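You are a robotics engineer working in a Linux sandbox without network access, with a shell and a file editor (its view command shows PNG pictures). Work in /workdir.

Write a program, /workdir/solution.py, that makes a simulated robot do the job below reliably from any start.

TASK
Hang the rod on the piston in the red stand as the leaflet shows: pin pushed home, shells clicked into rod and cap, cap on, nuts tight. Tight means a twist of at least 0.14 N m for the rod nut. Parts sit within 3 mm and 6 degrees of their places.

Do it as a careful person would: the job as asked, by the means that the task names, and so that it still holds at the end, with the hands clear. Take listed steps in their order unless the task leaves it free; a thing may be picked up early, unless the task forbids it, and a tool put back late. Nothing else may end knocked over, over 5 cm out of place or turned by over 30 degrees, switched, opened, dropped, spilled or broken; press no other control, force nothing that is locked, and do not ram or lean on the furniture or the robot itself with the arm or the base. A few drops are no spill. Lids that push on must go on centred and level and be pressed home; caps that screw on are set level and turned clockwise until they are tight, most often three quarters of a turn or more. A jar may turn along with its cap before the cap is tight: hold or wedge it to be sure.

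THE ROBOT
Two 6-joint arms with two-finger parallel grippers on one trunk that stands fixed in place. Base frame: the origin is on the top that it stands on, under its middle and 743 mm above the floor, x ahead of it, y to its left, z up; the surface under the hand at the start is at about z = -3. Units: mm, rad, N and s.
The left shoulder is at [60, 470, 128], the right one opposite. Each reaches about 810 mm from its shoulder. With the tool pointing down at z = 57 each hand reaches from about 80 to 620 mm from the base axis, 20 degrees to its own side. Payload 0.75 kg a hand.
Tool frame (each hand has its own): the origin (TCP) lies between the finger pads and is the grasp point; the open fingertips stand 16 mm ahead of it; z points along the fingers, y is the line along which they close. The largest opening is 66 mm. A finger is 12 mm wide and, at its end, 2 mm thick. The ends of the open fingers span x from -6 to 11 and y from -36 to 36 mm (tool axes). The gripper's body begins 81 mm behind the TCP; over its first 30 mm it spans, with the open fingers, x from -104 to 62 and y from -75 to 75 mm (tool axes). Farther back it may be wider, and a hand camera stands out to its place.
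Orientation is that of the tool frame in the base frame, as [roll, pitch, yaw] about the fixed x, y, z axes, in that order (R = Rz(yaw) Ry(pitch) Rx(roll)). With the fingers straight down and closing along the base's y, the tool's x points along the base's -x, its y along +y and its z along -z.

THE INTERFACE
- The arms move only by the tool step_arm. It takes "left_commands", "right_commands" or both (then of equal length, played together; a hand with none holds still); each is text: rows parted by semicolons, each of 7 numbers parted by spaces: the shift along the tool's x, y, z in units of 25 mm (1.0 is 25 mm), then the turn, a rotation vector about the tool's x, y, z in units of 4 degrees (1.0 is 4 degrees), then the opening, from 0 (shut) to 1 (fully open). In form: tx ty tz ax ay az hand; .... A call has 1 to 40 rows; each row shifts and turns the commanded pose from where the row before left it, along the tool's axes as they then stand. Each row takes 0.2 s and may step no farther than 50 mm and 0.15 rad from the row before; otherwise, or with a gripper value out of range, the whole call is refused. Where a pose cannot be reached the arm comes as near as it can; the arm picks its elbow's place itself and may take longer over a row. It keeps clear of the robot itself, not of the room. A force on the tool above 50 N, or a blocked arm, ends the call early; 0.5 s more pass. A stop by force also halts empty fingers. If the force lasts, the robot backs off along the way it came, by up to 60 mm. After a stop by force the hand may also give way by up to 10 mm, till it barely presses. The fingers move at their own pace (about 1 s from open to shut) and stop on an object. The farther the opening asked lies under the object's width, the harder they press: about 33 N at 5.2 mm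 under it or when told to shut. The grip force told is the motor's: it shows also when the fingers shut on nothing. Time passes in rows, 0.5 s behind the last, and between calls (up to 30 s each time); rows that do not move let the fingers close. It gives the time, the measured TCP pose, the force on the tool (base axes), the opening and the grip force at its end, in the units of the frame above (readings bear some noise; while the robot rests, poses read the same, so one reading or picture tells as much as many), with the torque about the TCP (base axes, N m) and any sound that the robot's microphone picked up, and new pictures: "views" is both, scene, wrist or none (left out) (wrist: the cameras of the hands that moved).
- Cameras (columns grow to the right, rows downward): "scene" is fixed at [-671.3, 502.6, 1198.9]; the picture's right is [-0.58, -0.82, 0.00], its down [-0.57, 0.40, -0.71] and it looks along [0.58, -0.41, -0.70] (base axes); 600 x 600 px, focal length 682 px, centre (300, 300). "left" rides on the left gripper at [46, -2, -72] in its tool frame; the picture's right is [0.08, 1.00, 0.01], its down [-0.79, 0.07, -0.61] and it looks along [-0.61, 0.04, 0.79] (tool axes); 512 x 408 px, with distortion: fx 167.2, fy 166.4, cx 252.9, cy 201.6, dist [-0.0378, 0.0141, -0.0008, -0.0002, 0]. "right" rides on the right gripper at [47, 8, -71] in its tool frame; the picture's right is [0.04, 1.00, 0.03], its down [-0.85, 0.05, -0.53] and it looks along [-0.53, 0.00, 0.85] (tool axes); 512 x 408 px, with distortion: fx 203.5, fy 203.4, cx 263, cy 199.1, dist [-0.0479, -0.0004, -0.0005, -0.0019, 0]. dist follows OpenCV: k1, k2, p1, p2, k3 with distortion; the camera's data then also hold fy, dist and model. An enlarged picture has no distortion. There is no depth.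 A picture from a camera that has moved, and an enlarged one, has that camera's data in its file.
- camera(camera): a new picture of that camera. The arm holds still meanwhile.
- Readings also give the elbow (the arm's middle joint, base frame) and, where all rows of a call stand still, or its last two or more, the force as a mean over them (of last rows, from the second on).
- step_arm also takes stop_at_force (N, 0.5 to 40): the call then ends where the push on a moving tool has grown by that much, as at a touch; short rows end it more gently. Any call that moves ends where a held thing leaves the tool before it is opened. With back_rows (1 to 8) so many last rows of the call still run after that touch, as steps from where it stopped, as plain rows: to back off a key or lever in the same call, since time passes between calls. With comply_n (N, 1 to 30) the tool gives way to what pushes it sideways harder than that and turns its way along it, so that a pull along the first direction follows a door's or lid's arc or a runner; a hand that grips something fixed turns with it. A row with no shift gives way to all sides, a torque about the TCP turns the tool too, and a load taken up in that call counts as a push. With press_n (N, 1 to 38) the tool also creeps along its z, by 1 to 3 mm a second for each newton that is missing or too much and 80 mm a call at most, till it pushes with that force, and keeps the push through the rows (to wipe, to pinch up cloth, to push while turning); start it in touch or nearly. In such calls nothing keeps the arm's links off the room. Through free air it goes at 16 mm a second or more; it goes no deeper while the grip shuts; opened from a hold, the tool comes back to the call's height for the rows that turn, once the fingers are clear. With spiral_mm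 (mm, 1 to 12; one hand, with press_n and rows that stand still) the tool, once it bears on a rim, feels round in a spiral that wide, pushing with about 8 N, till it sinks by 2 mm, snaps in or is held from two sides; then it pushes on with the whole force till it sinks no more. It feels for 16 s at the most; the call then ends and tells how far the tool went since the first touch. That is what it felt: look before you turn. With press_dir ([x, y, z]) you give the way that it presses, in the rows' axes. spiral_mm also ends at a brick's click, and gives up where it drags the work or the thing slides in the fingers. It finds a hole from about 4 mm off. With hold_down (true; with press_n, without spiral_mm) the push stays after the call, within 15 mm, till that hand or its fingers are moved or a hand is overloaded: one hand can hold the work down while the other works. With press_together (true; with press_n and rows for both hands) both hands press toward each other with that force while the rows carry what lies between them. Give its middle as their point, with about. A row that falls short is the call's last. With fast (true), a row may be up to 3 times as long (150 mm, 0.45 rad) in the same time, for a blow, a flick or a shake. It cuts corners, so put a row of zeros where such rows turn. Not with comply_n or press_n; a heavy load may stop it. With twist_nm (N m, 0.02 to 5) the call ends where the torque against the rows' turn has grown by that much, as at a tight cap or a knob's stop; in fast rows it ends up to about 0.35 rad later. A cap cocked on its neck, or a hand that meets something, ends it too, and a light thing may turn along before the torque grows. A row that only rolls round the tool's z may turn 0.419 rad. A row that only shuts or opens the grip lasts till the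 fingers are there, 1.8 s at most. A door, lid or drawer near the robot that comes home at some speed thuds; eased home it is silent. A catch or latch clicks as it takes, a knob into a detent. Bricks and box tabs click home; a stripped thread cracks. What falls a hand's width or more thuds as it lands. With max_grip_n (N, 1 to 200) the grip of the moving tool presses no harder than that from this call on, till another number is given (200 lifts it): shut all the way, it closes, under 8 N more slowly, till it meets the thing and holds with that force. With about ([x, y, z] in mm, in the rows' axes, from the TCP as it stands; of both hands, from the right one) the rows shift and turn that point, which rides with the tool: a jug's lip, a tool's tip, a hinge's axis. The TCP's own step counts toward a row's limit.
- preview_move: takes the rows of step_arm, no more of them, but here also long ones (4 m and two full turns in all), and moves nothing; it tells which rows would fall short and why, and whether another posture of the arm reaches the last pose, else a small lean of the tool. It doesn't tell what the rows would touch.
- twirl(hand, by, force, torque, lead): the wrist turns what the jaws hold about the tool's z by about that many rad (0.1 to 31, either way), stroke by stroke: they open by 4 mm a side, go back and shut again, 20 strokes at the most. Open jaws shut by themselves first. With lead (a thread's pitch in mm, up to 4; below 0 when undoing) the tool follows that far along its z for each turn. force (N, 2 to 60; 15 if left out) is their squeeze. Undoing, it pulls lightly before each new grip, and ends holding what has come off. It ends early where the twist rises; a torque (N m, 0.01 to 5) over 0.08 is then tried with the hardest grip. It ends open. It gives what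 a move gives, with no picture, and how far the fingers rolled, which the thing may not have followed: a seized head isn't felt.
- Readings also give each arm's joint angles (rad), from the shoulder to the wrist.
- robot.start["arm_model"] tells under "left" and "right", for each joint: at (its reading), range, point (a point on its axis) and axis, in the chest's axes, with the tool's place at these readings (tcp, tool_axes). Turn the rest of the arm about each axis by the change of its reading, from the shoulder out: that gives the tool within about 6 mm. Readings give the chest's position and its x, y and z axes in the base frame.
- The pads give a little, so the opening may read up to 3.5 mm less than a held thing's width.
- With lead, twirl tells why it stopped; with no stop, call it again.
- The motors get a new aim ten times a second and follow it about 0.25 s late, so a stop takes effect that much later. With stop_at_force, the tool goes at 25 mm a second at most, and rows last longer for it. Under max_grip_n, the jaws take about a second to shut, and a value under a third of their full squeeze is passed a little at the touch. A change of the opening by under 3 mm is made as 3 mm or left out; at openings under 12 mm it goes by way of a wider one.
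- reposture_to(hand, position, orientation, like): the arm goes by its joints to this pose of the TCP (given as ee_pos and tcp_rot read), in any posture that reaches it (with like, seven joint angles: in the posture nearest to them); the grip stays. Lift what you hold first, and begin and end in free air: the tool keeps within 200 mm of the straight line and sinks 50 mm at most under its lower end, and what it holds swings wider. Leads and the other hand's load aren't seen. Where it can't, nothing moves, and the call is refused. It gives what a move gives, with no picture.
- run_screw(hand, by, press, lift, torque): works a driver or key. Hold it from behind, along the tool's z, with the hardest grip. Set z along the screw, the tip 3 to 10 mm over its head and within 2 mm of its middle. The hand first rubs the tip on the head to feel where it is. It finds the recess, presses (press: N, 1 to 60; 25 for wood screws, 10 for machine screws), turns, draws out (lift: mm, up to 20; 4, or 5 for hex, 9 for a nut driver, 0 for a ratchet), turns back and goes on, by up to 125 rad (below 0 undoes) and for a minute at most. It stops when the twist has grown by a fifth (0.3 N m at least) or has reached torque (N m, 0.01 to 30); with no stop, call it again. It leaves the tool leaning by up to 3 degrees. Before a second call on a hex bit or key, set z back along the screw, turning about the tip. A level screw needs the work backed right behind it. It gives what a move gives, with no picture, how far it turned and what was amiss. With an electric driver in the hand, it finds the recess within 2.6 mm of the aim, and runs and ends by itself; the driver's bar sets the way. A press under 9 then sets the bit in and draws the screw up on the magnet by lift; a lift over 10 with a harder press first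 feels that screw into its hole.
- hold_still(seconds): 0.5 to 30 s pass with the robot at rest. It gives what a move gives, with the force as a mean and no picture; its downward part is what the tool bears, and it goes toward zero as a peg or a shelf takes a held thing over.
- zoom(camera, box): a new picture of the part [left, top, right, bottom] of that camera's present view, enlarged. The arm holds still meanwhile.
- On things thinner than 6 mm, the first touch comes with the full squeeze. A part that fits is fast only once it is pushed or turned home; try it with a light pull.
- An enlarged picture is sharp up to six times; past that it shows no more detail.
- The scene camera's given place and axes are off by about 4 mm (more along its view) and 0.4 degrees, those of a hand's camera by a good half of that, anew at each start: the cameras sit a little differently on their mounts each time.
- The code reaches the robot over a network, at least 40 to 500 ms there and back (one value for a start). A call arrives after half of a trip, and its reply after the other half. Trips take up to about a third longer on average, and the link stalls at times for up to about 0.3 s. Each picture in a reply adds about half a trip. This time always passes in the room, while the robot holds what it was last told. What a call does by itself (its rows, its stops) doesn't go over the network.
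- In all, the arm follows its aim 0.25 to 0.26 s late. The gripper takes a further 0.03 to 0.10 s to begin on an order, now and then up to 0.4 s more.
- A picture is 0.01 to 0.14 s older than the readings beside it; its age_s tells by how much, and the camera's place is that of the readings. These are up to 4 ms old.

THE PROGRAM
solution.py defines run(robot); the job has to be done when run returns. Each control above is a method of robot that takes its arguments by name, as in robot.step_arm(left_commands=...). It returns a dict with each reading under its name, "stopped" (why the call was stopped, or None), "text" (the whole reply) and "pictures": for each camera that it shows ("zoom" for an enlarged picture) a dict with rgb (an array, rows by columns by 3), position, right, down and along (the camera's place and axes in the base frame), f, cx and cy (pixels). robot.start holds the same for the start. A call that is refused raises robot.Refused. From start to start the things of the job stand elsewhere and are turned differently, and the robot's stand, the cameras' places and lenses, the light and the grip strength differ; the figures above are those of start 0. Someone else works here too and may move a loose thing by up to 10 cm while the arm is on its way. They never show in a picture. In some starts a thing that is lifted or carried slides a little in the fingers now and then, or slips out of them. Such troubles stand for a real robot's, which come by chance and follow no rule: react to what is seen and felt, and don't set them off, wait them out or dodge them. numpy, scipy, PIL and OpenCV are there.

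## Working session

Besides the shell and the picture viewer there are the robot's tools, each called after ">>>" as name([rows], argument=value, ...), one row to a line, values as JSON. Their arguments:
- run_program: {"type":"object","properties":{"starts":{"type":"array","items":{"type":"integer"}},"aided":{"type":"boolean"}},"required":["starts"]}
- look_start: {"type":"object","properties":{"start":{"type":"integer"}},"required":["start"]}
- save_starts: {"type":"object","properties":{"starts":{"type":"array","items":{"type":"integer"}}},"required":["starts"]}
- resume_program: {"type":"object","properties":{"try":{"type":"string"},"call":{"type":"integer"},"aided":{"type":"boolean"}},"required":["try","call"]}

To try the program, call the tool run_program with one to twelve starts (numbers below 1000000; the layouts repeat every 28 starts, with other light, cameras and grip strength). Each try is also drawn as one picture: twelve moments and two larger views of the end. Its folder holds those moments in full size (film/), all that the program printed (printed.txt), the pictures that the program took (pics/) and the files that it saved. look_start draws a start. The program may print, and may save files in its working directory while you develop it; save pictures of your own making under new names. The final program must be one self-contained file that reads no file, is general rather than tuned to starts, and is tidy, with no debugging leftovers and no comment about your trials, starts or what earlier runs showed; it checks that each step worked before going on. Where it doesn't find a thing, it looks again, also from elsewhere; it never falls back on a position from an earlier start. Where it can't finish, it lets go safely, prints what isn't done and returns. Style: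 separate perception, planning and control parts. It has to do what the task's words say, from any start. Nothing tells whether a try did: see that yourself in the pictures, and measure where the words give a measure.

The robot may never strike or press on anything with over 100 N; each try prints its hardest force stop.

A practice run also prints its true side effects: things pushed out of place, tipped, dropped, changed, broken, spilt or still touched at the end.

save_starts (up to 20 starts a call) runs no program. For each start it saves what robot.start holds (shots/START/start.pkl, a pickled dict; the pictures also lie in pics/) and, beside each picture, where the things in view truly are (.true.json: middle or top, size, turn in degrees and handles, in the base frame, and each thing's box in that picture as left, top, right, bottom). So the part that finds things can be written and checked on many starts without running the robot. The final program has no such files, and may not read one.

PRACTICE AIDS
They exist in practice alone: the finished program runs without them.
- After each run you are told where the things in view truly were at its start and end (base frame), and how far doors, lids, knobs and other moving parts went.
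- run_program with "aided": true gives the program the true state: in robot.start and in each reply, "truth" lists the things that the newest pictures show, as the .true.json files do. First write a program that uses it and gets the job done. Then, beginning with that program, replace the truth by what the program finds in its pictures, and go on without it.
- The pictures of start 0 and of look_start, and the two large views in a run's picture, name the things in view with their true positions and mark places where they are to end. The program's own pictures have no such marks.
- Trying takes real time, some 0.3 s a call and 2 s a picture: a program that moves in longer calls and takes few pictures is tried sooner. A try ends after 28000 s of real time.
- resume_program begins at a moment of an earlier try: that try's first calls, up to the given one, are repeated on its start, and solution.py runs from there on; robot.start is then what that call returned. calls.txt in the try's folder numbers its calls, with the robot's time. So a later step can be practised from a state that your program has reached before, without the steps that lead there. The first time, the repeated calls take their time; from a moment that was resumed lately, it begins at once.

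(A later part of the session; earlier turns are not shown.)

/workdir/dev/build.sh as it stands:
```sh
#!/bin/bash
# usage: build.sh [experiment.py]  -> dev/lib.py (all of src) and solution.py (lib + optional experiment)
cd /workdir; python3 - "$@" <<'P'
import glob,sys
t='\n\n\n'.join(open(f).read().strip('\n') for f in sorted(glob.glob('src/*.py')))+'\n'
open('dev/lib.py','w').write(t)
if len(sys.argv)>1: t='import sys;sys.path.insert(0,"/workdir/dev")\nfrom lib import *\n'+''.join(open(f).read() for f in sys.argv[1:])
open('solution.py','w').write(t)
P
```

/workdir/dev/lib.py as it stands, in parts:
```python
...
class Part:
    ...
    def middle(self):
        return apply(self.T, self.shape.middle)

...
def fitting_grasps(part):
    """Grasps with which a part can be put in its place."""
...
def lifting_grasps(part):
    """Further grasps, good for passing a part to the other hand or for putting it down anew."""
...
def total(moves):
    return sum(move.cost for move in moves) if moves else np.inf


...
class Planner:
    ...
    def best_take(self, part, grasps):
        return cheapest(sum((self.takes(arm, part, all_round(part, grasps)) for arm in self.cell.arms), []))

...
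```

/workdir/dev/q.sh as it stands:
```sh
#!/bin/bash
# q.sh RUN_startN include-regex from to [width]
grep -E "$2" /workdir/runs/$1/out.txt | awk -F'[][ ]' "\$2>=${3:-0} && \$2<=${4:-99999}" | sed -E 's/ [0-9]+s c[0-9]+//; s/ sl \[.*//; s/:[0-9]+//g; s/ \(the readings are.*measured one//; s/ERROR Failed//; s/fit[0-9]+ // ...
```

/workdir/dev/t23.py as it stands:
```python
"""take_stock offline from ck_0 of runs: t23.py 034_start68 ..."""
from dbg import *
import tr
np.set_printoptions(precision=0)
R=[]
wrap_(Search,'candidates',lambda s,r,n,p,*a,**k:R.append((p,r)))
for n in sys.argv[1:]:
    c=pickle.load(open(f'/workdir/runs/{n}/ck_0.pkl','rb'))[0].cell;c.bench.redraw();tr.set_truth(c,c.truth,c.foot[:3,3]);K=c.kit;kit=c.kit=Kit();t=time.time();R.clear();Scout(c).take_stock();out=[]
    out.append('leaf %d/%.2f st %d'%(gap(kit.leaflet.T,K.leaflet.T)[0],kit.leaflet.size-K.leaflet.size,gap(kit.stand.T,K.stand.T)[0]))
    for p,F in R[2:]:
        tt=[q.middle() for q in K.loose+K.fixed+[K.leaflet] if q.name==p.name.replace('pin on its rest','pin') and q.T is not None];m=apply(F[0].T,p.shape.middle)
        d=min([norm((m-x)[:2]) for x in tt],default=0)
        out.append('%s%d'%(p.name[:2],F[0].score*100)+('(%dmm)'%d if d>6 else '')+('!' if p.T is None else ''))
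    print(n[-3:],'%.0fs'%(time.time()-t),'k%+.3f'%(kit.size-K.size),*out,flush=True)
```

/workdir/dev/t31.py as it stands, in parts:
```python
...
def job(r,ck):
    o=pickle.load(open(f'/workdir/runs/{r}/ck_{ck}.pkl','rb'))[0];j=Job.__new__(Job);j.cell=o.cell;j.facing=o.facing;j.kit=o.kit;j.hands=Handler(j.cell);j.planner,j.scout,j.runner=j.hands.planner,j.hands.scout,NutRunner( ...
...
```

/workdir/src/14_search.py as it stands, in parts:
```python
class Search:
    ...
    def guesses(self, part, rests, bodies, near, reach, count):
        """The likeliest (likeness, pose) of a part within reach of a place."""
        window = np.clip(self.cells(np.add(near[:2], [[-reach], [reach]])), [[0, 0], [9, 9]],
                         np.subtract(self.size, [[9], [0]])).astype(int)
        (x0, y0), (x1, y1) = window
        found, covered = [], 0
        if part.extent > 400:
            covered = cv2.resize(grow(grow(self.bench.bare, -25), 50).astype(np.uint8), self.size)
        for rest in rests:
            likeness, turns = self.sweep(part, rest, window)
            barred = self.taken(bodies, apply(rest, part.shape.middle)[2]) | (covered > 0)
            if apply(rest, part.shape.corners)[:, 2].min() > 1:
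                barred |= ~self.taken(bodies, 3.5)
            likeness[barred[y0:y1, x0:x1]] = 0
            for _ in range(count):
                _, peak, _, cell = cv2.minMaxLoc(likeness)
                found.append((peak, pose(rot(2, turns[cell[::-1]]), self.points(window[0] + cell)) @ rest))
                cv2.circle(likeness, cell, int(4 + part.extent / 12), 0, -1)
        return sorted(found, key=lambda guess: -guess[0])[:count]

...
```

```bash
cd /workdir/dev; sed -i 's/self.taken(bodies, 3.5)/self.taken(bodies, 2)/' ../src/14_search.py; cd ..; dev/build.sh dev/e11.py; cd dev; cat > /tmp/t.py <<'EOF'
from t31 import *
for r in ('048_start180','048_start134','044_start96','047_start124','048_start152'):
    for ck in (1,):
        try: j=job(r,ck)
        except Exception as e: print(r,e);continue
        for nut in j.kit.nuts:
            if nut.T is None: continue
            print(r,nut.middle().round(),'lift %.1f'%total(j.planner.best_take(nut,lifting_grasps(nut))),'fit %.1f'%total(j.planner.best_take(nut,fitting_grasps(nut))),flush=True)
EOF
(PYTHONPATH=.:$PYTHONPATH python3 /tmp/t.py > /tmp/o1.txt 2>&1 &) ; PYTHONPATH=.:$PYTHONPATH timeout 500 python3 t23.py 048_start180 048_start133 048_start134 048_start141 048_start121 048_start132 048_start112 048_start114 2>&1 | tail; cat /tmp/o1.txt
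```

```text
180 73s k+0.003 leaf 3/-0.01 st 2 ro37 cr40 tr35 pi44 ca47 sh45 sh45 nu33 nu29
133 65s k-0.002 leaf 6/-0.00 st 1 ro38 cr26 tr45 pi41 ca51 sh48 sh49 nu34(6mm) nu35(6mm)
134 66s k+0.003 leaf 7/-0.01 st 1 ro40 cr52 tr44 pi34 ca55 sh49 sh47 nu43 nu42
141 63s k-0.001 leaf 5/0.00 st 2 ro44 cr45 tr43 pi33 ca38 sh44 sh44 nu51 nu36
121 65s k-0.002 leaf 4/-0.00 st 1 ro39 cr11! tr41 pi36 ca46 sh56 sh48 nu36 nu34
132 66s k+0.000 leaf 28/-0.12 st 0 ro35 cr48 tr45 pi44 ca53 sh54 sh32 nu46 nu40
112 66s k+0.004 leaf 7/-0.01 st 1 ro36 cr32 tr42 pi45 ca50 sh54 sh49 nu37 nu25(486mm)!
048_start180 [77. -6.  1.] lift 15.0 fit inf
048_start180 [ 46. -99.   1.] lift 0.7 fit 0.4
048_start134 [  80. -354.   -1.] lift 7.3 fit inf
048_start134 [359.  26.  -1.] lift 0.7 fit 0.3
044_start96 [77. -6.  2.] lift 31.5 fit inf
044_start96 [ 45. -99.   2.] lift 0.8 fit 0.4
047_start124 [ 46. -98.   3.] lift 0.8 fit 0.5
047_start124 [76. -5.  2.] lift 8.4 fit 25.9
048_start152 [77. -6.  3.] lift 8.5 fit inf
048_start152 [ 45. -98.   3.] lift 0.7 fit 0.4
```

```bash
cd /workdir; dev/q.sh 048_start134 'DONE|REFOUND|RELOC|Failed|grip nut' 0 3000 170 | head -40
```

```text
[66] DONE parts found
[66] DONE piston's bore within reach
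[175] DONE rod in the piston
[227] DONE pin started
[258] DONE pin pushed home
[263] ('the shell is not where it should be') measure < sight < approach < pick < acquire < fetch < present < lay_shell < fit_shell < <lambda> < attempt
[290] REFOUND shell [399.87 74.1 4.34] [ 0. -0.01 1. ]
[349] DONE shell clicked into the rod
[415] DONE shell clicked into the cap
[502] DONE cap on
[518] grip nut left dw -0.27
[545] ('the nut does not go onto its stud') require < start_nut < <lambda> < attempt
[589] DONE first nut on
[610] ('the nut is not where it should be') measure < sight < draw_out < fetch < present < start_nut < <lambda> < attempt
[636] REFOUND nut [ 72.54 -322.41 -0.26] [-0.5 -0.87 -0.01]
[649] grip nut right dw 0.00
[665] RELOCATED nut [305.3 -92.47 -0.71]
[680] grip nut right dw -0.07
[720] DONE second nut on
[734] grip nut left dw -0.27
[755] grip nut left dw -0.27
[776] grip nut left dw -0.27
[794] grip nut left dw -0.07
[816] grip nut left dw -0.07
[838] grip nut left dw -0.27
[861] grip nut left dw -0.27
[881] grip nut left dw -0.27
[908] grip nut left dw -0.27
[923] DONE first nut run down
[936] grip nut right dw -0.07
[953] grip nut right dw -0.27
[972] grip nut right dw -0.27
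[991] grip nut right dw -0.27
[1009] grip nut right dw -0.07
[1026] grip nut right dw -0.27
[1048] grip nut right dw -0.27
[1066] grip nut right dw -0.07
[1091] DONE second nut run down
[1109] grip nut left dw -0.07
[1116] DONE first nut tight
```

```bash
cd /workdir; cat src/10_view.py src/11_shapes.py
```

```text
# ======================================================================================
# PERCEPTION
# ======================================================================================

class View:
    """A picture as an ideal pinhole camera sees it, with the best known pose of that camera."""

    def __init__(self, picture, T=None):
        self.rgb = picture['rgb']
        self.K = np.array([[picture['f'], 0, picture['cx'] - 0.5],
                           [0, picture.get('fy', picture['f']), picture['cy'] - 0.5], [0, 0, 1]])
        self.dist = np.array(picture.get('dist', np.zeros(5)), float)
        self.size = self.rgb.shape[1::-1]
        if self.dist.any():
            maps = cv2.initUndistortRectifyMap(self.K, self.dist, None, self.K, self.size, cv2.CV_32F)
            self.rgb = cv2.remap(self.rgb, *maps, cv2.INTER_CUBIC)
        u, _, vt = np.linalg.svd(np.array([picture['right'], picture['down'], picture['along']]).T)
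        self.told = pose(u @ vt, picture['position'])
        self.T = self.told if T is None else T
        self.blockers, self.offset = [], np.zeros(2)
        self.cache = {}

    def project(self, points, T=None):
        local = apply(inv(self.T if T is None else T), points)
        return local[..., :2] / np.maximum(local[..., 2:], 1) * np.diag(self.K)[:2] + self.K[:2, 2]

    def holds(self, uv, margin=0):
        return np.all((uv >= margin) & (uv <= np.array(self.size) - 1 - margin), axis=-1)

    def rays(self, uv):
        """Directions of pixels in the camera's own axes."""
        xy = (np.asarray(uv, float) - self.K[:2, 2]) / np.diag(self.K)[:2]
        return np.concatenate([xy, np.ones_like(xy[..., :1])], axis=-1)

    def hit(self, uv, z, T=None):
        """Where pixels meet the level plane at height z."""
        T = self.T if T is None else T
        d = self.rays(uv) @ T[:3, :3].T
        return T[:3, 3] + d * (z - T[2, 3]) / np.minimum(d[..., 2:], -1e-3)

    def pixel_size(self, points):
        return np.maximum((points - self.T[:3, 3]) @ self.T[:3, 2], 1) / self.K[0, 0]

    def box(self, points, most=6):
        """Zoom box round some points, in the pixels of the camera's raw picture."""
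        size = np.array(self.size)
        uv = np.clip(self.project(points), 0, size)
        uv = cv2.projectPoints(self.rays(uv), np.zeros(3), np.zeros(3), self.K, self.dist)[0][:, 0]
        half = size / 2 * np.clip((np.ptp(uv, axis=0) / size).max(), 1 / most, 0.9)
        middle = np.clip((uv.min(0) + uv.max(0)) / 2, half, size - half)
        return [int(round(v)) for v in (*(middle - half), *(middle + half))]

    def logs(self):
        return np.log(self.rgb.astype(np.float32) + 12)

    def contours(self):
        """Squared colour gradients as doubled-angle vectors; grain alone stays below one."""
        if 'contours' not in self.cache:
            image = blur(np.sqrt(self.rgb + np.float32(10)), 0.8)
            gx, gy = cv2.Sobel(image, -1, 1, 0), cv2.Sobel(image, -1, 0, 1)
            field = blur(np.dstack([(gx * gx - gy * gy).sum(2), 2 * (gx * gy).sum(2)]), 0.6)
            self.cache['contours'] = field / np.float32(np.clip(12 * np.percentile(norm(field[::4, ::4]), 30), 1, 8))
        return self.cache['contours']

    def slid(self, pixels):
        """This view with all that it expects to see shifted in the picture."""
        view = copy.copy(self)
        view.K, view.offset = self.K.copy(), self.offset + pixels
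        view.K[:2, 2] += pixels
        return view

    def hidden(self, points, owner=None):
        """Which points lie behind other bodies, given as (shape, pose), that stand in this view's way."""
        hidden = np.zeros(len(points), bool)
        eye = self.T[:3, 3]
        sight = unit(points - eye)
        for shape, T in self.blockers:
            near = norm(np.cross(sight, apply(T, shape.middle) - eye)) < norm(shape.high - shape.middle)
            if shape is not owner and near.any():
                hidden[near] |= shape.blocks(apply(inv(T), points[near]), apply(inv(T), eye))
        return hidden


def blur(image, sigma):
    return cv2.GaussianBlur(image.astype(np.float32), (0, 0), sigma)


def grow(mask, radius):
    """Dilates a mask, or erodes it when the radius is negative."""
    kernel = cv2.getStructuringElement(cv2.MORPH_ELLIPSE, (2 * abs(radius) + 1,) * 2)
    return (cv2.dilate if radius > 0 else cv2.erode)(mask.astype(np.uint8), kernel) > 0


def match_patches(a, b, half, radius, step, least=0.6):
    """Pairs of (column, row) where a patch of image a is found again in image b."""
    full = [cv2.boxFilter((m != 0).astype(np.float32), -1, (2 * half + 1,) * 2) for m in (a, b)]
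    wanted = np.zeros(a.shape, bool)
    wanted[half:-half:step, half:-half:step] = True
    wanted &= (full[0] > 0.8) & (full[1] > (0.7 if radius < half else -1))
    wide = half + radius
    padded = np.pad(b, wide)
    pairs = []
    for i, j in np.argwhere(wanted):
        patch = a[i - half:i + half + 1, j - half:j + half + 1]
        if patch.std() < 0.012:
            continue
        score = cv2.matchTemplate(padded[i:i + 2 * wide + 1, j:j + 2 * wide + 1], patch, cv2.TM_CCORR_NORMED)
        _, peak, _, (u, v) = cv2.minMaxLoc(np.where(score < 0.999, score, 0))
        if peak < least or min(u, v) == 0 or max(u, v) == 2 * radius:
            continue
        c = score[v - 1:v + 2, u - 1:u + 2].tolist()
        uu, vv = c[1][0] + c[1][2] - 2 * peak, c[0][1] + c[2][1] - 2 * peak
        uv = (c[0][0] + c[2][2] - c[0][2] - c[2][0]) / 4
        du, dv = (c[1][2] - c[1][0]) / 2, (c[2][1] - c[0][1]) / 2
        det = uu * vv - uv * uv
        if det > 0.12 * (uu + vv) ** 2:
            pairs.append([j, i, j + u - radius - (vv * du - uv * dv) / det,
                          i + v - radius - (uu * dv - uv * du) / det])
    return np.array(pairs).reshape(-1, 2, 2)


class Bench:
    """A map of the chipped paint on the bench top, 1 mm a pixel, on which cameras find themselves."""

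    CORNER = np.array([-100., -620.])
    SIZE = (760, 1240)

    def __init__(self):
        self.z = 0.
        self.views = []
        self.speckle, self.bare = None, None

    def points(self, pixels):
        xy = np.asarray(pixels, float) + self.CORNER
        return np.concatenate([xy, np.full_like(xy[..., :1], self.z)], axis=-1)

    def flatten(self, view, image, height=0., T=None):
        """An image of the view as seen from straight above, exact at a height over the bench."""
        plane = np.array([[1, 0, self.CORNER[0]], [0, 1, self.CORNER[1]], [0, 0, self.z + height], [0, 0, 1]])
        H = view.K @ inv(view.T if T is None else T)[:3] @ plane
        return cv2.warpPerspective(image, H, self.SIZE, flags=cv2.INTER_LINEAR | cv2.WARP_INVERSE_MAP)

    def coarseness(self, view, points):
        """How many mm of the bench one pixel of the view covers at these points."""
        sight = points - view.T[:3, 3]
        ahead = np.maximum(sight @ view.T[:3, 2], 1e-3) / norm(sight)
        return np.where(ahead > 0.45, view.pixel_size(points) * norm(sight) / np.abs(sight[..., 2]), 99)

    def sharpness(self, view):
        """Weight of the view at each pixel of the map; zero where it does not show the bench well."""
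        grid = np.stack(np.meshgrid(*[np.arange(4.5, n, 10) for n in self.SIZE]), axis=-1)
        coarse = cv2.resize(self.coarseness(view, self.points(grid)).astype(np.float32), self.SIZE)
        inside = self.flatten(view, np.ones(view.rgb.shape[:2], np.float32)) > 0.99
        return (inside & (coarse < 4)) / (1 + coarse ** 2)

    def pattern(self, view):
        """The view's share of the map: how much bluer each spot is than its surroundings."""
        logs = blur(view.logs(), 0.7)
        tint = self.flatten(view, logs[..., 2] - logs[..., 0])
        light = self.flatten(view, logs[..., 1])
        ok = self.sharpness(view) > 0
        if ok.sum() < 1000:
            return np.zeros_like(tint)
        paint = ok & (tint >= np.percentile(tint[ok], 80))
        ok = grow(ok & (light > np.median(light[paint]) - 0.8) & (tint > np.median(tint[paint]) - 0.7), -3)
        detail = tint - blur(tint * ok, 6) / (blur(ok, 6) + 1e-3)
        return np.clip(blur(detail * ok, 0.8), -0.15, 0.15) * ok

    def redraw(self):
        """Merges the map's views, trusting each where it agrees with the others."""
        patterns = [self.pattern(v) for v in self.views]
        weights = [self.sharpness(v) * (p != 0) for v, p in zip(self.views, patterns)]
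        total = sum(w * p for w, p in zip(weights, patterns))
        offered = sum(weights)
        for w, p in zip(weights, patterns):
            rest = total - w * p
            agreement = blur(p * rest, 4) / np.sqrt(blur(p * p, 4) * blur(rest * rest, 4) + 1e-10)
            w *= 0.02 + np.clip(2.5 * agreement - 1.25, 0, 1)
        self.bare = blur(sum(weights) > 0.35 * offered, 5) > 0.5
        self.speckle = sum(w * p for w, p in zip(weights, patterns)) / (sum(weights) + np.float32(1e-9))

    def locate(self, view, doubt):
        """Corrects the view's pose, which may be off by doubt mm on the bench.

        Returns the square root of the information on that pose, or None without a match.
        """
        before, fit = view.T, None
        stages = [(2, 12, int(doubt / 2) + 1, 11, 5.), (1, 15, 5, 22, 1.5), (1, 13, 2, 15, 0.7)]
        for scale, half, radius, step, tolerance in stages if doubt > 20 else stages[::2]:
            images = [m[::scale, ::scale] for m in (self.pattern(view), self.speckle)]
            pairs = match_patches(*images, half, radius, step, 0.6 if scale == 1 else 0.45) * scale
            if len(pairs) >= 12:
                agree = cv2.findHomography(pairs[:, 0], pairs[:, 1], cv2.RANSAC, tolerance, maxIters=8000)[1]
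                pairs = pairs[agree.ravel() > 0]
            if len(pairs) < 12:
                view.T = before
                return None
            seen, points = view.project(self.points(pairs[:, 0])), self.points(pairs[:, 1])
            noise = np.hypot(0.25, 0.2 / view.pixel_size(points))[:, None]
            fit = least_squares(lambda x: ((view.project(points, view.T @ twist(x)) - seen) / noise).ravel(),
                                np.zeros(6), loss='soft_l1', x_scale=np.repeat([1, 0.005], 3))
            view.T = view.T @ twist(fit.x)
        return np.linalg.cholesky(fit.jac.T @ fit.jac + 1e-6 * np.eye(6)).T

    def adjust(self, fixed):
        """Makes all views agree. The first few share one camera, which may only tilt."""
        patterns = [self.pattern(v) for v in self.views]
        links = []
        for i, j in itertools.combinations(range(len(self.views)), 2):
            pairs = match_patches(patterns[i], patterns[j], 14, 3, 28, 0.75) if j >= fixed else []
            if len(pairs) >= 4:
                ends = [(self.views[n], self.points(pairs[:, k])) for k, n in enumerate((i, j))]
                noise = 0.1 * np.sqrt(1 + sum(self.coarseness(v, p) ** 2 for v, p in ends))
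                links.append((i, j, *[v.project(p) for v, p in ends], noise[:, None]))

        def poses(x):
            eye = shift(self.views[0].T[:3, 3])
            tilt = eye @ twist(np.r_[0, 0, 0, x[:2] * 0.007, 0]) @ inv(eye)
            steps = x[2:].reshape(-1, 6) * np.repeat([3, 0.01], 3)
            return ([tilt @ v.T for v in self.views[:fixed]]
                    + [v.T @ twist(s) for v, s in zip(self.views[fixed:], steps)])

        def residuals(x):
            T, V = poses(x), self.views
            return np.concatenate([x] + [((V[i].hit(a, self.z, T[i]) - V[j].hit(b, self.z, T[j]))[:, :2] / s).ravel()
                                         for i, j, a, b, s in links])

        start = np.zeros(2 + 6 * (len(self.views) - fixed))
        for view, T in zip(self.views, poses(least_squares(residuals, start, loss='soft_l1', max_nfev=20).x)):
            view.T = T
def arc(radius, start=0, end=360, centre=(0, 0)):
    """Points on a circle between two angles in degrees."""
    n = int(abs(end - start) / (15 if radius < 15 else 7.5))
    angles = np.linspace(start, end, n + 1)[:n if abs(end - start) == 360 else None] * DEG
    return list(radius * np.column_stack([np.cos(angles), np.sin(angles)]) + centre)


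def hexagon(radius, centre=(0, 0)):
    return arc(radius, centre=centre)[2::4]


def oblong(u0, u1, v0, v1):
    return [(u0, v0), (u1, v0), (u1, v1), (u0, v1)]


def corners(low, high):
    return np.array(list(itertools.product(*zip(low, high))), float)


def mirrored(half):
    """An outline made of one half and its mirror image."""
    return half + [(-u, v) for u, v in half[::-1] if abs(u) > 1e-6]


def edge_points(a, b, left, right):
    """Rows of (point, direction, the normals of both faces) along an edge."""
    n = int(norm(b - a) / 2.017) + 1
    rows = np.tile([a, unit(b - a), left, right], (n, 1, 1))
    rows[:, 0] += np.outer((np.arange(n) + 0.5) / n, b - a)
    return rows


class Prism:
    """An outline with holes, drawn out along the x (0), y (1) or z (2) axis."""

    def __init__(self, axis, span, *loops):
        self.axes = np.roll(np.eye(3), -1 - axis, axis=0)
        loops = [np.array(loop, float) for loop in loops]
        self.low, self.high = np.r_[loops[0].min(0), min(span)], np.r_[loops[0].max(0), max(span)]
        inside = np.zeros(((self.high - self.low)[1::-1] * 4).astype(int) + 6, np.uint8)
        cv2.fillPoly(inside, [np.round((loop - self.low[:2]) * 4 + 2).astype(np.int32) for loop in loops], 1)
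        self.inside = grow(inside, -2)
        edges = []
        for i, loop in enumerate(loops):
            if (cv2.contourArea(loop.astype(np.float32), True) > 0) != (i == 0):
                loop = loop[::-1]
            below, above = (np.column_stack([loop, np.full(len(loop), z)]) for z in sorted(span))
            sides = unit(np.cross(below - np.roll(below, 1, axis=0), EZ))
            for j in range(len(loop)):
                edges += [edge_points(below[j - 1], below[j], sides[j], -EZ),
                          edge_points(above[j - 1], above[j], sides[j], EZ),
                          edge_points(below[j - 1], above[j - 1], sides[j - 1], sides[j])]
        self.edges = np.concatenate(edges) @ self.axes

    def blocks(self, points, eye):
        """Which points this solid hides from the eye."""
        points, eye = points @ self.axes.T, self.axes @ eye
        sight = eye - points + 1e-9
        ends = np.stack([self.low + 0.2 - points, self.high - 0.2 - points]) / sight
        enter, leave = np.maximum(ends.min(0).max(1), 0), np.minimum(ends.max(0).min(1), 1)
        hit = enter < leave
        t = np.linspace(enter[hit], leave[hit], 24)[..., None]
        cells = ((points[hit, :2] + t * sight[hit, :2] - self.low[:2]) * 4 + 2.5).astype(int)
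        hit[hit] = self.inside[cells[..., 1], cells[..., 0]].any(0)
        return hit


class Hull:
    """The convex solid round some points."""

    def __init__(self, points):
        hull = ConvexHull(points)
        self.planes = hull.equations
        normals = self.planes[:, :3]
        self.edges = np.concatenate([
            edge_points(*hull.points[np.delete(hull.simplices[i], k)], normals[i], normals[j])
            for (i, k), j in np.ndenumerate(hull.neighbors) if i < j and normals[i] @ normals[j] < 0.9999])

    def blocks(self, points, eye):
        near, far = (p @ self.planes[:, :3].T + self.planes[:, 3] + 0.2 for p in (points, eye))
        t = near / (near - far + 1e-9)
        return np.where(near > far, t, 0).max(1, initial=0) < np.where(near > far, 1, t).min(1, initial=1)


class Shape:
    """Solids that make up one body."""

    def __init__(self, *solids, size=1.):
        self.solids, self.size = solids, size
        self.edges = np.concatenate([s.edges for s in solids])
        self.edges[:, 0] *= size
        self.crease = np.sum(self.edges[:, 2] * self.edges[:, 3], axis=1) < 0.8
        self.boxes = size * np.array([[s.edges[:, 0].min(0), s.edges[:, 0].max(0)] for s in solids])
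        self.low, self.high = self.boxes[:, 0].min(0), self.boxes[:, 1].max(0)
        self.corners = corners(self.low, self.high)
        self.middle = (self.low + self.high) / 2

    def blocks(self, points, eye):
        return np.any([s.blocks(points / self.size, eye / self.size) for s in self.solids], axis=0)

    def holds(self, points):
        """Which points lie inside."""
        return np.all([self.blocks(points, 1000 * side * axis) for side in (1, -1) for axis in np.eye(3)], axis=0)

    def facing(self, eye):
        """The creases that are turned toward the eye, and the outline that it sees."""
        facing = np.einsum('nij,nj->ni', self.edges[:, 2:], eye - self.edges[:, 0]) > 0
        return self.edges[np.where(self.crease, facing.any(1), facing[:, 0] != facing[:, 1])]

    def seen(self, view, T, most=400):
        """The edge points and their directions that a view shows of this body at pose T."""
        eye = apply(inv(T), view.T[:3, 3])
        edges = self.facing(eye)
        edges = edges[view.holds(view.project(apply(T, edges[:, 0])), 3)]
        edges = edges[::len(edges) // (2 * most) + 1]
        edges = edges[~self.blocks(edges[:, 0], eye)]
        edges = edges[~view.hidden(apply(T, edges[:, 0]), self)]
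        return edges[:, 0], edges[:, 1]
```

```bash
cd /workdir; cat src/12_edges.py src/20_kinematics.py src/21_calibration.py; dev/build.sh; python3 dev/lint.py | head -20
```

```text
FAINT, CLEAR, SURE = 0.2, 0.26, 0.45  # scores of a fit that may be right, can be used, and leaves no doubt


class EdgeSearch:
    """Contours that a view shows near a body's edges, and how those edges move with the body's pose."""

    def __init__(self, fit, index):
        view, T = fit.views[index], fit.T
        points, tangents = fit.shape.seen(view, T)
        self.index, self.points, self.count = index, points, len(points)
        if not self.count:
            return
        arms = (points - fit.pivot) * fit.size
        world = apply(T, fit.pivot + arms)
        self.uv = view.project(world)
        lens = np.stack([view.project(world + 0.01 * axis) - self.uv for axis in T[:3, :3].T], axis=2) / 0.01
        along = np.einsum('nij,nj->ni', lens, tangents)
        self.normals = unit(along) @ np.array([[0, 1], [-1, 0]])
        across = np.einsum('ni,nij->nj', self.normals, lens)
        self.J = np.column_stack([across, np.cross(arms, across), np.sum(arms * across, axis=1)])
        self.pixel = np.median(view.pixel_size(world))
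        self.length = np.minimum(norm(along) * self.pixel, 1)
        reach = 2.5 * norm(self.J @ fit.doubt).mean() + (0.4 + 2.5 * fit.slack) / self.pixel
        self.find_contours(view, int(np.clip(reach, 3, 70)) + 2)

    def find_contours(self, view, reach):
        """Keeps the four best contours across each edge point: their offsets in pixels and their strengths."""
        steps = np.arange(-reach, reach + 1)
        grid = (self.uv[:, None] + steps[:, None] * self.normals[:, None]).astype(np.float32)
        field = cv2.remap(view.contours(), grid, None, cv2.INTER_LINEAR)
        u, v = self.normals.T[..., None]
        profile = np.sqrt(np.maximum(field[..., 0] * (u * u - v * v) + field[..., 1] * 2 * u * v, 0))
        a, b, c = profile[:, :-2], profile[:, 1:-1], profile[:, 2:]
        peaks = np.where((b > a) & (b >= c), b, 0)
        best = np.argsort(-peaks * np.exp(-(steps[1:-1] / reach) ** 2), axis=1)[:, :4]
        offsets = steps[1:-1] + np.clip((c - a) / np.maximum(4 * b - 2 * a - 2 * c, 1e-6), -0.5, 0.5)
        self.offsets, peaks = np.take_along_axis(offsets, best, 1), np.take_along_axis(peaks, best, 1)
        self.strengths = peaks ** 2 / (peaks ** 2 + 1) * (0.6 + 0.4 * peaks / (peaks + 4))

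    def support(self, moves, width):
        """How well each contour suits edges moved by so many pixels."""
        return self.strengths * np.exp(-0.5 * ((self.offsets - moves[..., None]) / width) ** 2)

    def rate(self, moves, width):
        """Summed support for many sets of moves."""
        table = self.support(np.arange(-80, 81)[:, None], max(width / self.pixel, 1)).max(-1) * self.length
        rows = np.clip(moves + 80.5, 0, 160).astype(int)
        return table[rows, np.arange(self.count)].sum(1)


class Fit:
    """The pose at which a body's edges lie on the contours of some views.

    The spread gives the doubt in the first guess: three shifts and three turns, along the body's
    axes and about a pivot, and its size. Each view may itself be off by slack mm; the views come
    back set right. The score is the share of the edges that were found.
    """

    def __init__(self, shape, views, T, spread, slack=0.3, pivot=None):
        self.shape, self.views, self.slack = shape, list(views), slack
        self.pivot = shape.middle if pivot is None else np.asarray(pivot, float)
        self.spread = np.r_[spread, 1e-5][:7]
        self.x, self.doubt, self.slides = np.zeros(7), np.diag(self.spread), np.zeros((len(views), 2))
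        self.T, self.size, self.score, self.count = T, 1., 0., 0
        for stage in (self.explore, self.explore, self.register, self.refine, self.refine):
            searches = [EdgeSearch(self, index) for index in range(len(views))]
            self.searches = [s for s in searches if s.count >= 8]
            if not self.searches:
                return
            self.x = self.x + stage()
            self.T = T @ shift(self.pivot) @ twist(self.x) @ shift(-self.pivot)
            self.size = 1 + self.x[6]

    def explore(self):
        """Random search that closes in on the best supported pose."""
        random = np.random.default_rng(0)
        mean, root, length = np.zeros(7), self.doubt, sum(s.length.sum() for s in self.searches)
        for _ in range(4):
            trials = mean + random.standard_normal((300, 7)) @ root.T
            width = max(0.3 * np.mean([norm(s.J @ root).mean() * s.pixel for s in self.searches]), self.slack)
            merit = sum(s.rate(trials @ s.J.T, width) for s in self.searches) / length
            best = trials[np.argsort(0.004 * norm((self.x + trials) / self.spread) ** 2 - merit)[:20]]
            mean = np.average(best, axis=0, weights=1 / np.arange(1, 21))
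            root = np.linalg.cholesky(np.cov(best.T) * 0.8 + root @ root.T * 0.06)
        self.doubt = np.linalg.cholesky(root @ root.T + self.doubt @ self.doubt.T * 0.04)
        return mean

    def register(self):
        """Slides each view on its own to where it suits the body best."""
        grid = np.mgrid[-2.5:2.6:0.25, -2.5:2.6:0.25].reshape(2, -1).T
        for s in self.searches:
            slides = grid * self.slack / s.pixel
            merit = s.rate(slides @ s.normals.T, 0.3) / s.length.sum() - 0.006 * norm(grid) ** 2
            self.slide(s.index, slides[np.argmax(merit)])
        return np.zeros(7)

    def slide(self, index, pixels):
        self.views[index] = self.views[index].slid(pixels)
        self.slides[index] += pixels

    def seen_by(self, index):
        """The body's pose if one of the views was right all along."""
        view = self.views[index]
        return shift(view.T[:3, :2] @ view.offset * view.pixel_size(apply(self.T, self.pivot))) @ self.T

    def refine(self):
        """Least squares on the nearest contours."""
        so_far = np.concatenate([self.x] + [self.slides[s.index] for s in self.searches])
        n = len(so_far)
        prior = 1 / np.r_[self.spread, np.repeat([self.slack / s.pixel for s in self.searches], 2)] ** 2
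        step = np.zeros(n)
        for width in (2.5, 2.5, 1.8, 1.3, 1, 1):
            H, g, found = np.diag(prior), -prior * so_far, 0
            for i, s in enumerate(self.searches):
                J = np.pad(s.J, ((0, 0), (0, n - 7)))
                J[:, 7 + 2 * i:9 + 2 * i] = s.normals
                noise = np.hypot(0.6, 0.12 / s.pixel)
                support = s.support(J @ step, width * noise)
                offsets = s.offsets[np.arange(s.count), support.argmax(1)]
                s.found = support.max(1) * s.length
                weighted = J.T * s.found * min(1, 60 / s.count) / noise ** 2
                H, g, found = H + weighted @ J, g + weighted @ offsets, found + s.found.sum()
            step = np.linalg.solve(H, g)
        for s, pixels in zip(self.searches, step[7:].reshape(-1, 2)):
            self.slide(s.index, pixels)
        self.count = sum(s.length.sum() for s in self.searches)
        self.score = found / self.count
        self.doubt = np.linalg.cholesky(np.linalg.inv(H)[:7, :7])
        return step[:7]
# ======================================================================================
# PLANNING
# ======================================================================================

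class Kinematics:
    """One arm as its motors know it. The left arm's angles are mirrored to match the right's."""

    FLANGE = np.array([[0, 0, 1], [0, 1, 0], [-1, 0, 0.]])

    def __init__(self, hand, start):
        model = start['arm_model'][hand]
        points = np.array(model['point'])
        self.hand = hand
        self.sign = np.array([-1, 1, 1, -1, 1, -1.]) if hand == 'left' else np.ones(6)
        self.shoulder = points[1] + start['chest position']
        upper = points[3] - points[1]
        self.upper = norm(upper)
        self.fore = norm(points[5] - points[3])
        self.reach = norm(model['tcp'] - points[5])
        heading = rot(2, model['at'][0] * self.sign[0])[:, 0]
        self.crank = np.arctan2(upper @ heading, upper[2]) - model['at'][1]
        self.low, self.high = np.delete(model['range'], 2, axis=0).T
        self.low[2] = self.crank + 0.15  # the elbow is never to be quite straight

    def chain(self, q):
        """The tool's pose, and a point on each joint's axis with that axis."""
        R1 = rot(2, q[0])
        elbow = self.shoulder + R1 @ rot(1, q[1] + self.crank)[:, 2] * self.upper
        R3 = R1 @ rot(1, q[1] + q[2] - np.pi / 2)
        wrist = elbow + R3[:, 0] * self.fore
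        R4 = R3 @ rot(0, q[3])
        R5 = R4 @ rot(1, q[4])
        T = pose(R5 @ rot(0, q[5]) @ self.FLANGE, wrist + R5[:, 0] * self.reach)
        points = np.array([self.shoulder, self.shoulder, elbow, wrist, wrist, wrist])
        return T, points, np.array([EZ, R1[:, 1], R1[:, 1], R3[:, 0], R4[:, 1], R5[:, 0]])

    def fk(self, q):
        return self.chain(q)[0]

    def jacobian(self, q, point=(0, 0, 0)):
        T, points, axes = self.chain(q)
        return np.vstack([np.cross(axes, apply(T, point) - points).T, axes.T])

    def gravity(self, q):
        """Rough torques (N m) of the arm's own weight."""
        T, points, axes = self.chain(q)
        links = ((0.79, points[1] + (points[2] - points[1]) * 0.87, 2),
                 (0.73, points[2] + (points[3] - points[2]) * 0.62, 3),
                 (0.95, points[3] + T[:3, 2] * 85 - T[:3, 0] * 8, 6))
        torque = np.zeros(6)
        for mass, centre, n in links:
            lever = (centre - points[:n]) * mass * 9.81e-3
            torque[:n] += lever[:, 0] * axes[:n, 1] - lever[:, 1] * axes[:n, 0]
        return torque

    def ik(self, T, bend=1):
        """Joint angles for a tool pose, with the wrist bent down (1) or up (-1); None when too far."""
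        w = T[:3, 3] - self.reach * T[:3, 2] - self.shoulder
        a, b, d = self.upper, self.fore, norm(w)
        if not 60 < d < a + b - 0.5:
            return None
        q1 = np.arctan2(w[1], w[0])
        q2 = (np.arctan2(np.hypot(w[0], w[1]), w[2]) - self.crank
              - np.arccos((a * a + d * d - b * b) / (2 * a * d)))
        q3 = np.arccos((d * d - a * a - b * b) / (2 * a * b)) + self.crank
        M = bend * (rot(2, q1) @ rot(1, q2 + q3 - np.pi / 2)).T @ T[:3, :3] @ self.FLANGE.T
        return np.array([q1, q2, q3, np.arctan2(M[1, 0], -M[2, 0]),
                         bend * np.arccos(np.clip(bend * M[0, 0], -1, 1)), np.arctan2(M[0, 1], M[0, 2])])

    def within_limits(self, q, margin=0.05):
        return q is not None and bool(np.all((q > self.low + margin) & (q < self.high - margin)))

    def read(self, reply):
        """Joint angles from a reply; the finer position reading sharpens the rounded angles."""
        q = np.delete(reply[self.hand + '_joint angles'], 2) * self.sign
        T, F = self.read_pose(reply), self.fk(q)
        error = np.r_[T[:3, 3] - F[:3, 3], untwist(pose(T[:3, :3] @ F[:3, :3].T))[3:]]
        weight = np.repeat([0.012, 1], 3)
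        A = np.vstack([self.jacobian(q) * weight[:, None], np.eye(6)])
        return q + np.linalg.lstsq(A, np.r_[error * weight, np.zeros(6)], rcond=None)[0]

    def read_pose(self, reply):
        R = Rotation.from_euler('xyz', reply[self.hand + '_tcp_rot']).as_matrix()
        return pose(R, reply[self.hand + '_ee_pos'])
class Calibration:
    """Where an arm's hand and camera truly are for given joint readings, learnt from pictures."""

    SPREAD = np.r_[[0.015] * 3, [0.05] * 3,  # expected sizes of the joints' offsets,
                   [0.003] * 6,  # of their errors in gain,
                   [0.003] * 3, [0.01] * 3,  # of their bending per N m,
                   [2.] * 3, [0.005] * 3,  # of the camera's shift and turn on the hand,
                   [1.] * 3, 0.007, 0.007]  # and of the arm's shift and tilt on the bench
    # Scatter of the joints that the model cannot explain.
    PLAY = np.array([0.0006, 0.0005, 0.0005, 0.001, 0.001, 0.001])

    def __init__(self, kinematics, seat):
        self.kin = kinematics
        self.told_seat = seat
        self.x, self.certainty = np.zeros(len(self.SPREAD)), np.eye(len(self.SPREAD))
        self.mount = np.eye(4)

    def error(self, q, x=None):
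        p = (self.x if x is None else x) * self.SPREAD
        return p[:6] + p[6:12] * q + p[12:18] * self.kin.gravity(q)

    def seat(self, x=None):
        """The camera's pose in the tool's frame."""
        return self.told_seat @ twist(((self.x if x is None else x) * self.SPREAD)[18:24])

    def mounting(self, x):
        """How the whole arm is displaced."""
        foot = shift(self.kin.shoulder * [1, 1, 0])
        return foot @ twist(np.r_[(x * self.SPREAD)[24:], 0]) @ inv(foot)

    def tool(self, q, x=None):
        return (self.mount if x is None else self.mounting(x)) @ self.kin.fk(q + self.error(q, x))

    def chain(self, q):
        """The tool's true pose, and a true point on each joint's axis."""
        T, points, _ = self.kin.chain(q + self.error(q))
        return self.mount @ T, apply(self.mount, points)

    def reading(self, T, bend=1, margin=0.06):
        """The joint readings at which the tool truly has this pose, or None."""
        true = self.kin.ik(inv(self.mount) @ T, bend)
        if not self.kin.within_limits(true, -0.1):
            return None
        q = true - self.error(true - self.x[:6] * self.SPREAD[:6])
        return q if self.kin.within_limits(q, margin) else None

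    def camera_misfit(self, q, camera, information):
        """The misfit, as a function of the unknowns, with a camera pose that was found on the bench."""
        axes = (self.kin.fk(q) @ self.told_seat)[:3, :3].T
        J = np.kron(np.eye(2), axes) @ self.kin.jacobian(q, self.told_seat[:3, 3]) * self.PLAY
        scatter = J @ J.T + 4 * np.linalg.inv(information.T @ information) + np.diag(np.repeat([0.1, 3e-4], 3) ** 2)
        weight = np.linalg.inv(np.linalg.cholesky(scatter))
        return lambda x, remap=np.asarray: weight @ untwist(inv(self.tool(q, x) @ self.seat(x)) @ remap(camera))

    def fingertip_misfit(self, seen):
        """The misfit with the fingertips' place as seen in the camera's own axes."""
        return lambda x: (apply(self.seat(x), seen) - TIP) / 0.2

    def doubts(self, x):
        return self.certainty @ (x - self.x)

    def learn(self, misfit):
        """Takes in one observation. One that is far from all that is known only raises doubts."""
        fit = least_squares(lambda x: np.r_[self.doubts(x), misfit(x)], self.x, method='lm', ftol=1e-4)
        if fit.cost < 40:
            self.x, self.certainty = fit.x, np.linalg.qr(fit.jac, mode='r')
            self.mount = self.mounting(self.x)
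        else:
            self.certainty = np.linalg.qr(np.vstack([self.certainty, np.eye(len(self.x))]), mode='r') / np.sqrt(2)


def tie_bench_to_arms(bench, sightings):
    """Shifts, turns and scales the bench map to suit both arms' kinematics, and calibrates them.

    sightings gives, for each calibration, its (joint readings, located view, information).
    """
    spread = np.array([25, 25, 10, 0.015, 0.015])
    misfits = {c: [c.camera_misfit(q, view.T, information) for q, view, information in rows]
               for c, rows in sightings.items()}

    def remap(g):
        dx, dy, dz, yaw, growth = g * spread
        origin = np.array([200, 0, bench.z])
        return lambda T: (pose(rot(2, yaw), origin + [dx, dy, dz])
                          @ pose(T[:3, :3], (T[:3, 3] - origin) * (1 + growth)))

    def residuals(x):
        rows = [x[:5]]
        for c, own in zip(misfits, np.split(x[5:], len(misfits))):
            rows += [c.doubts(own)] + [misfit(own, remap(x[:5])) for misfit in misfits[c]]
        return np.concatenate(rows)

    start = np.concatenate([np.zeros(5)] + [c.x for c in misfits])
    start = least_squares(residuals, start, method='lm', ftol=1e-2).x
    g = least_squares(residuals, start, loss='soft_l1', f_scale=3, max_nfev=6).x[:5]
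    for view in bench.views:
        view.T = remap(g)(view.T)
    bench.z += g[2] * spread[2]
    for c, rows in sightings.items():
        for q, view, information in rows:
            c.learn(c.camera_misfit(q, view.T, information))
undefined side top
undefined x top
undefined z top
undefined y top
unused local tilt poses
unused local T residuals
unused local V residuals
unused local normals __init__
unused local points blocks
unused local eye blocks
unused local points holds
unused local solids both_sides
unused local side finger_solid
unused local width finger_solid
unused local points buried
unused local mean layer
unused local column best_views
unused local row best_views
unused local width finger_balls
unused local outer finger_balls
```

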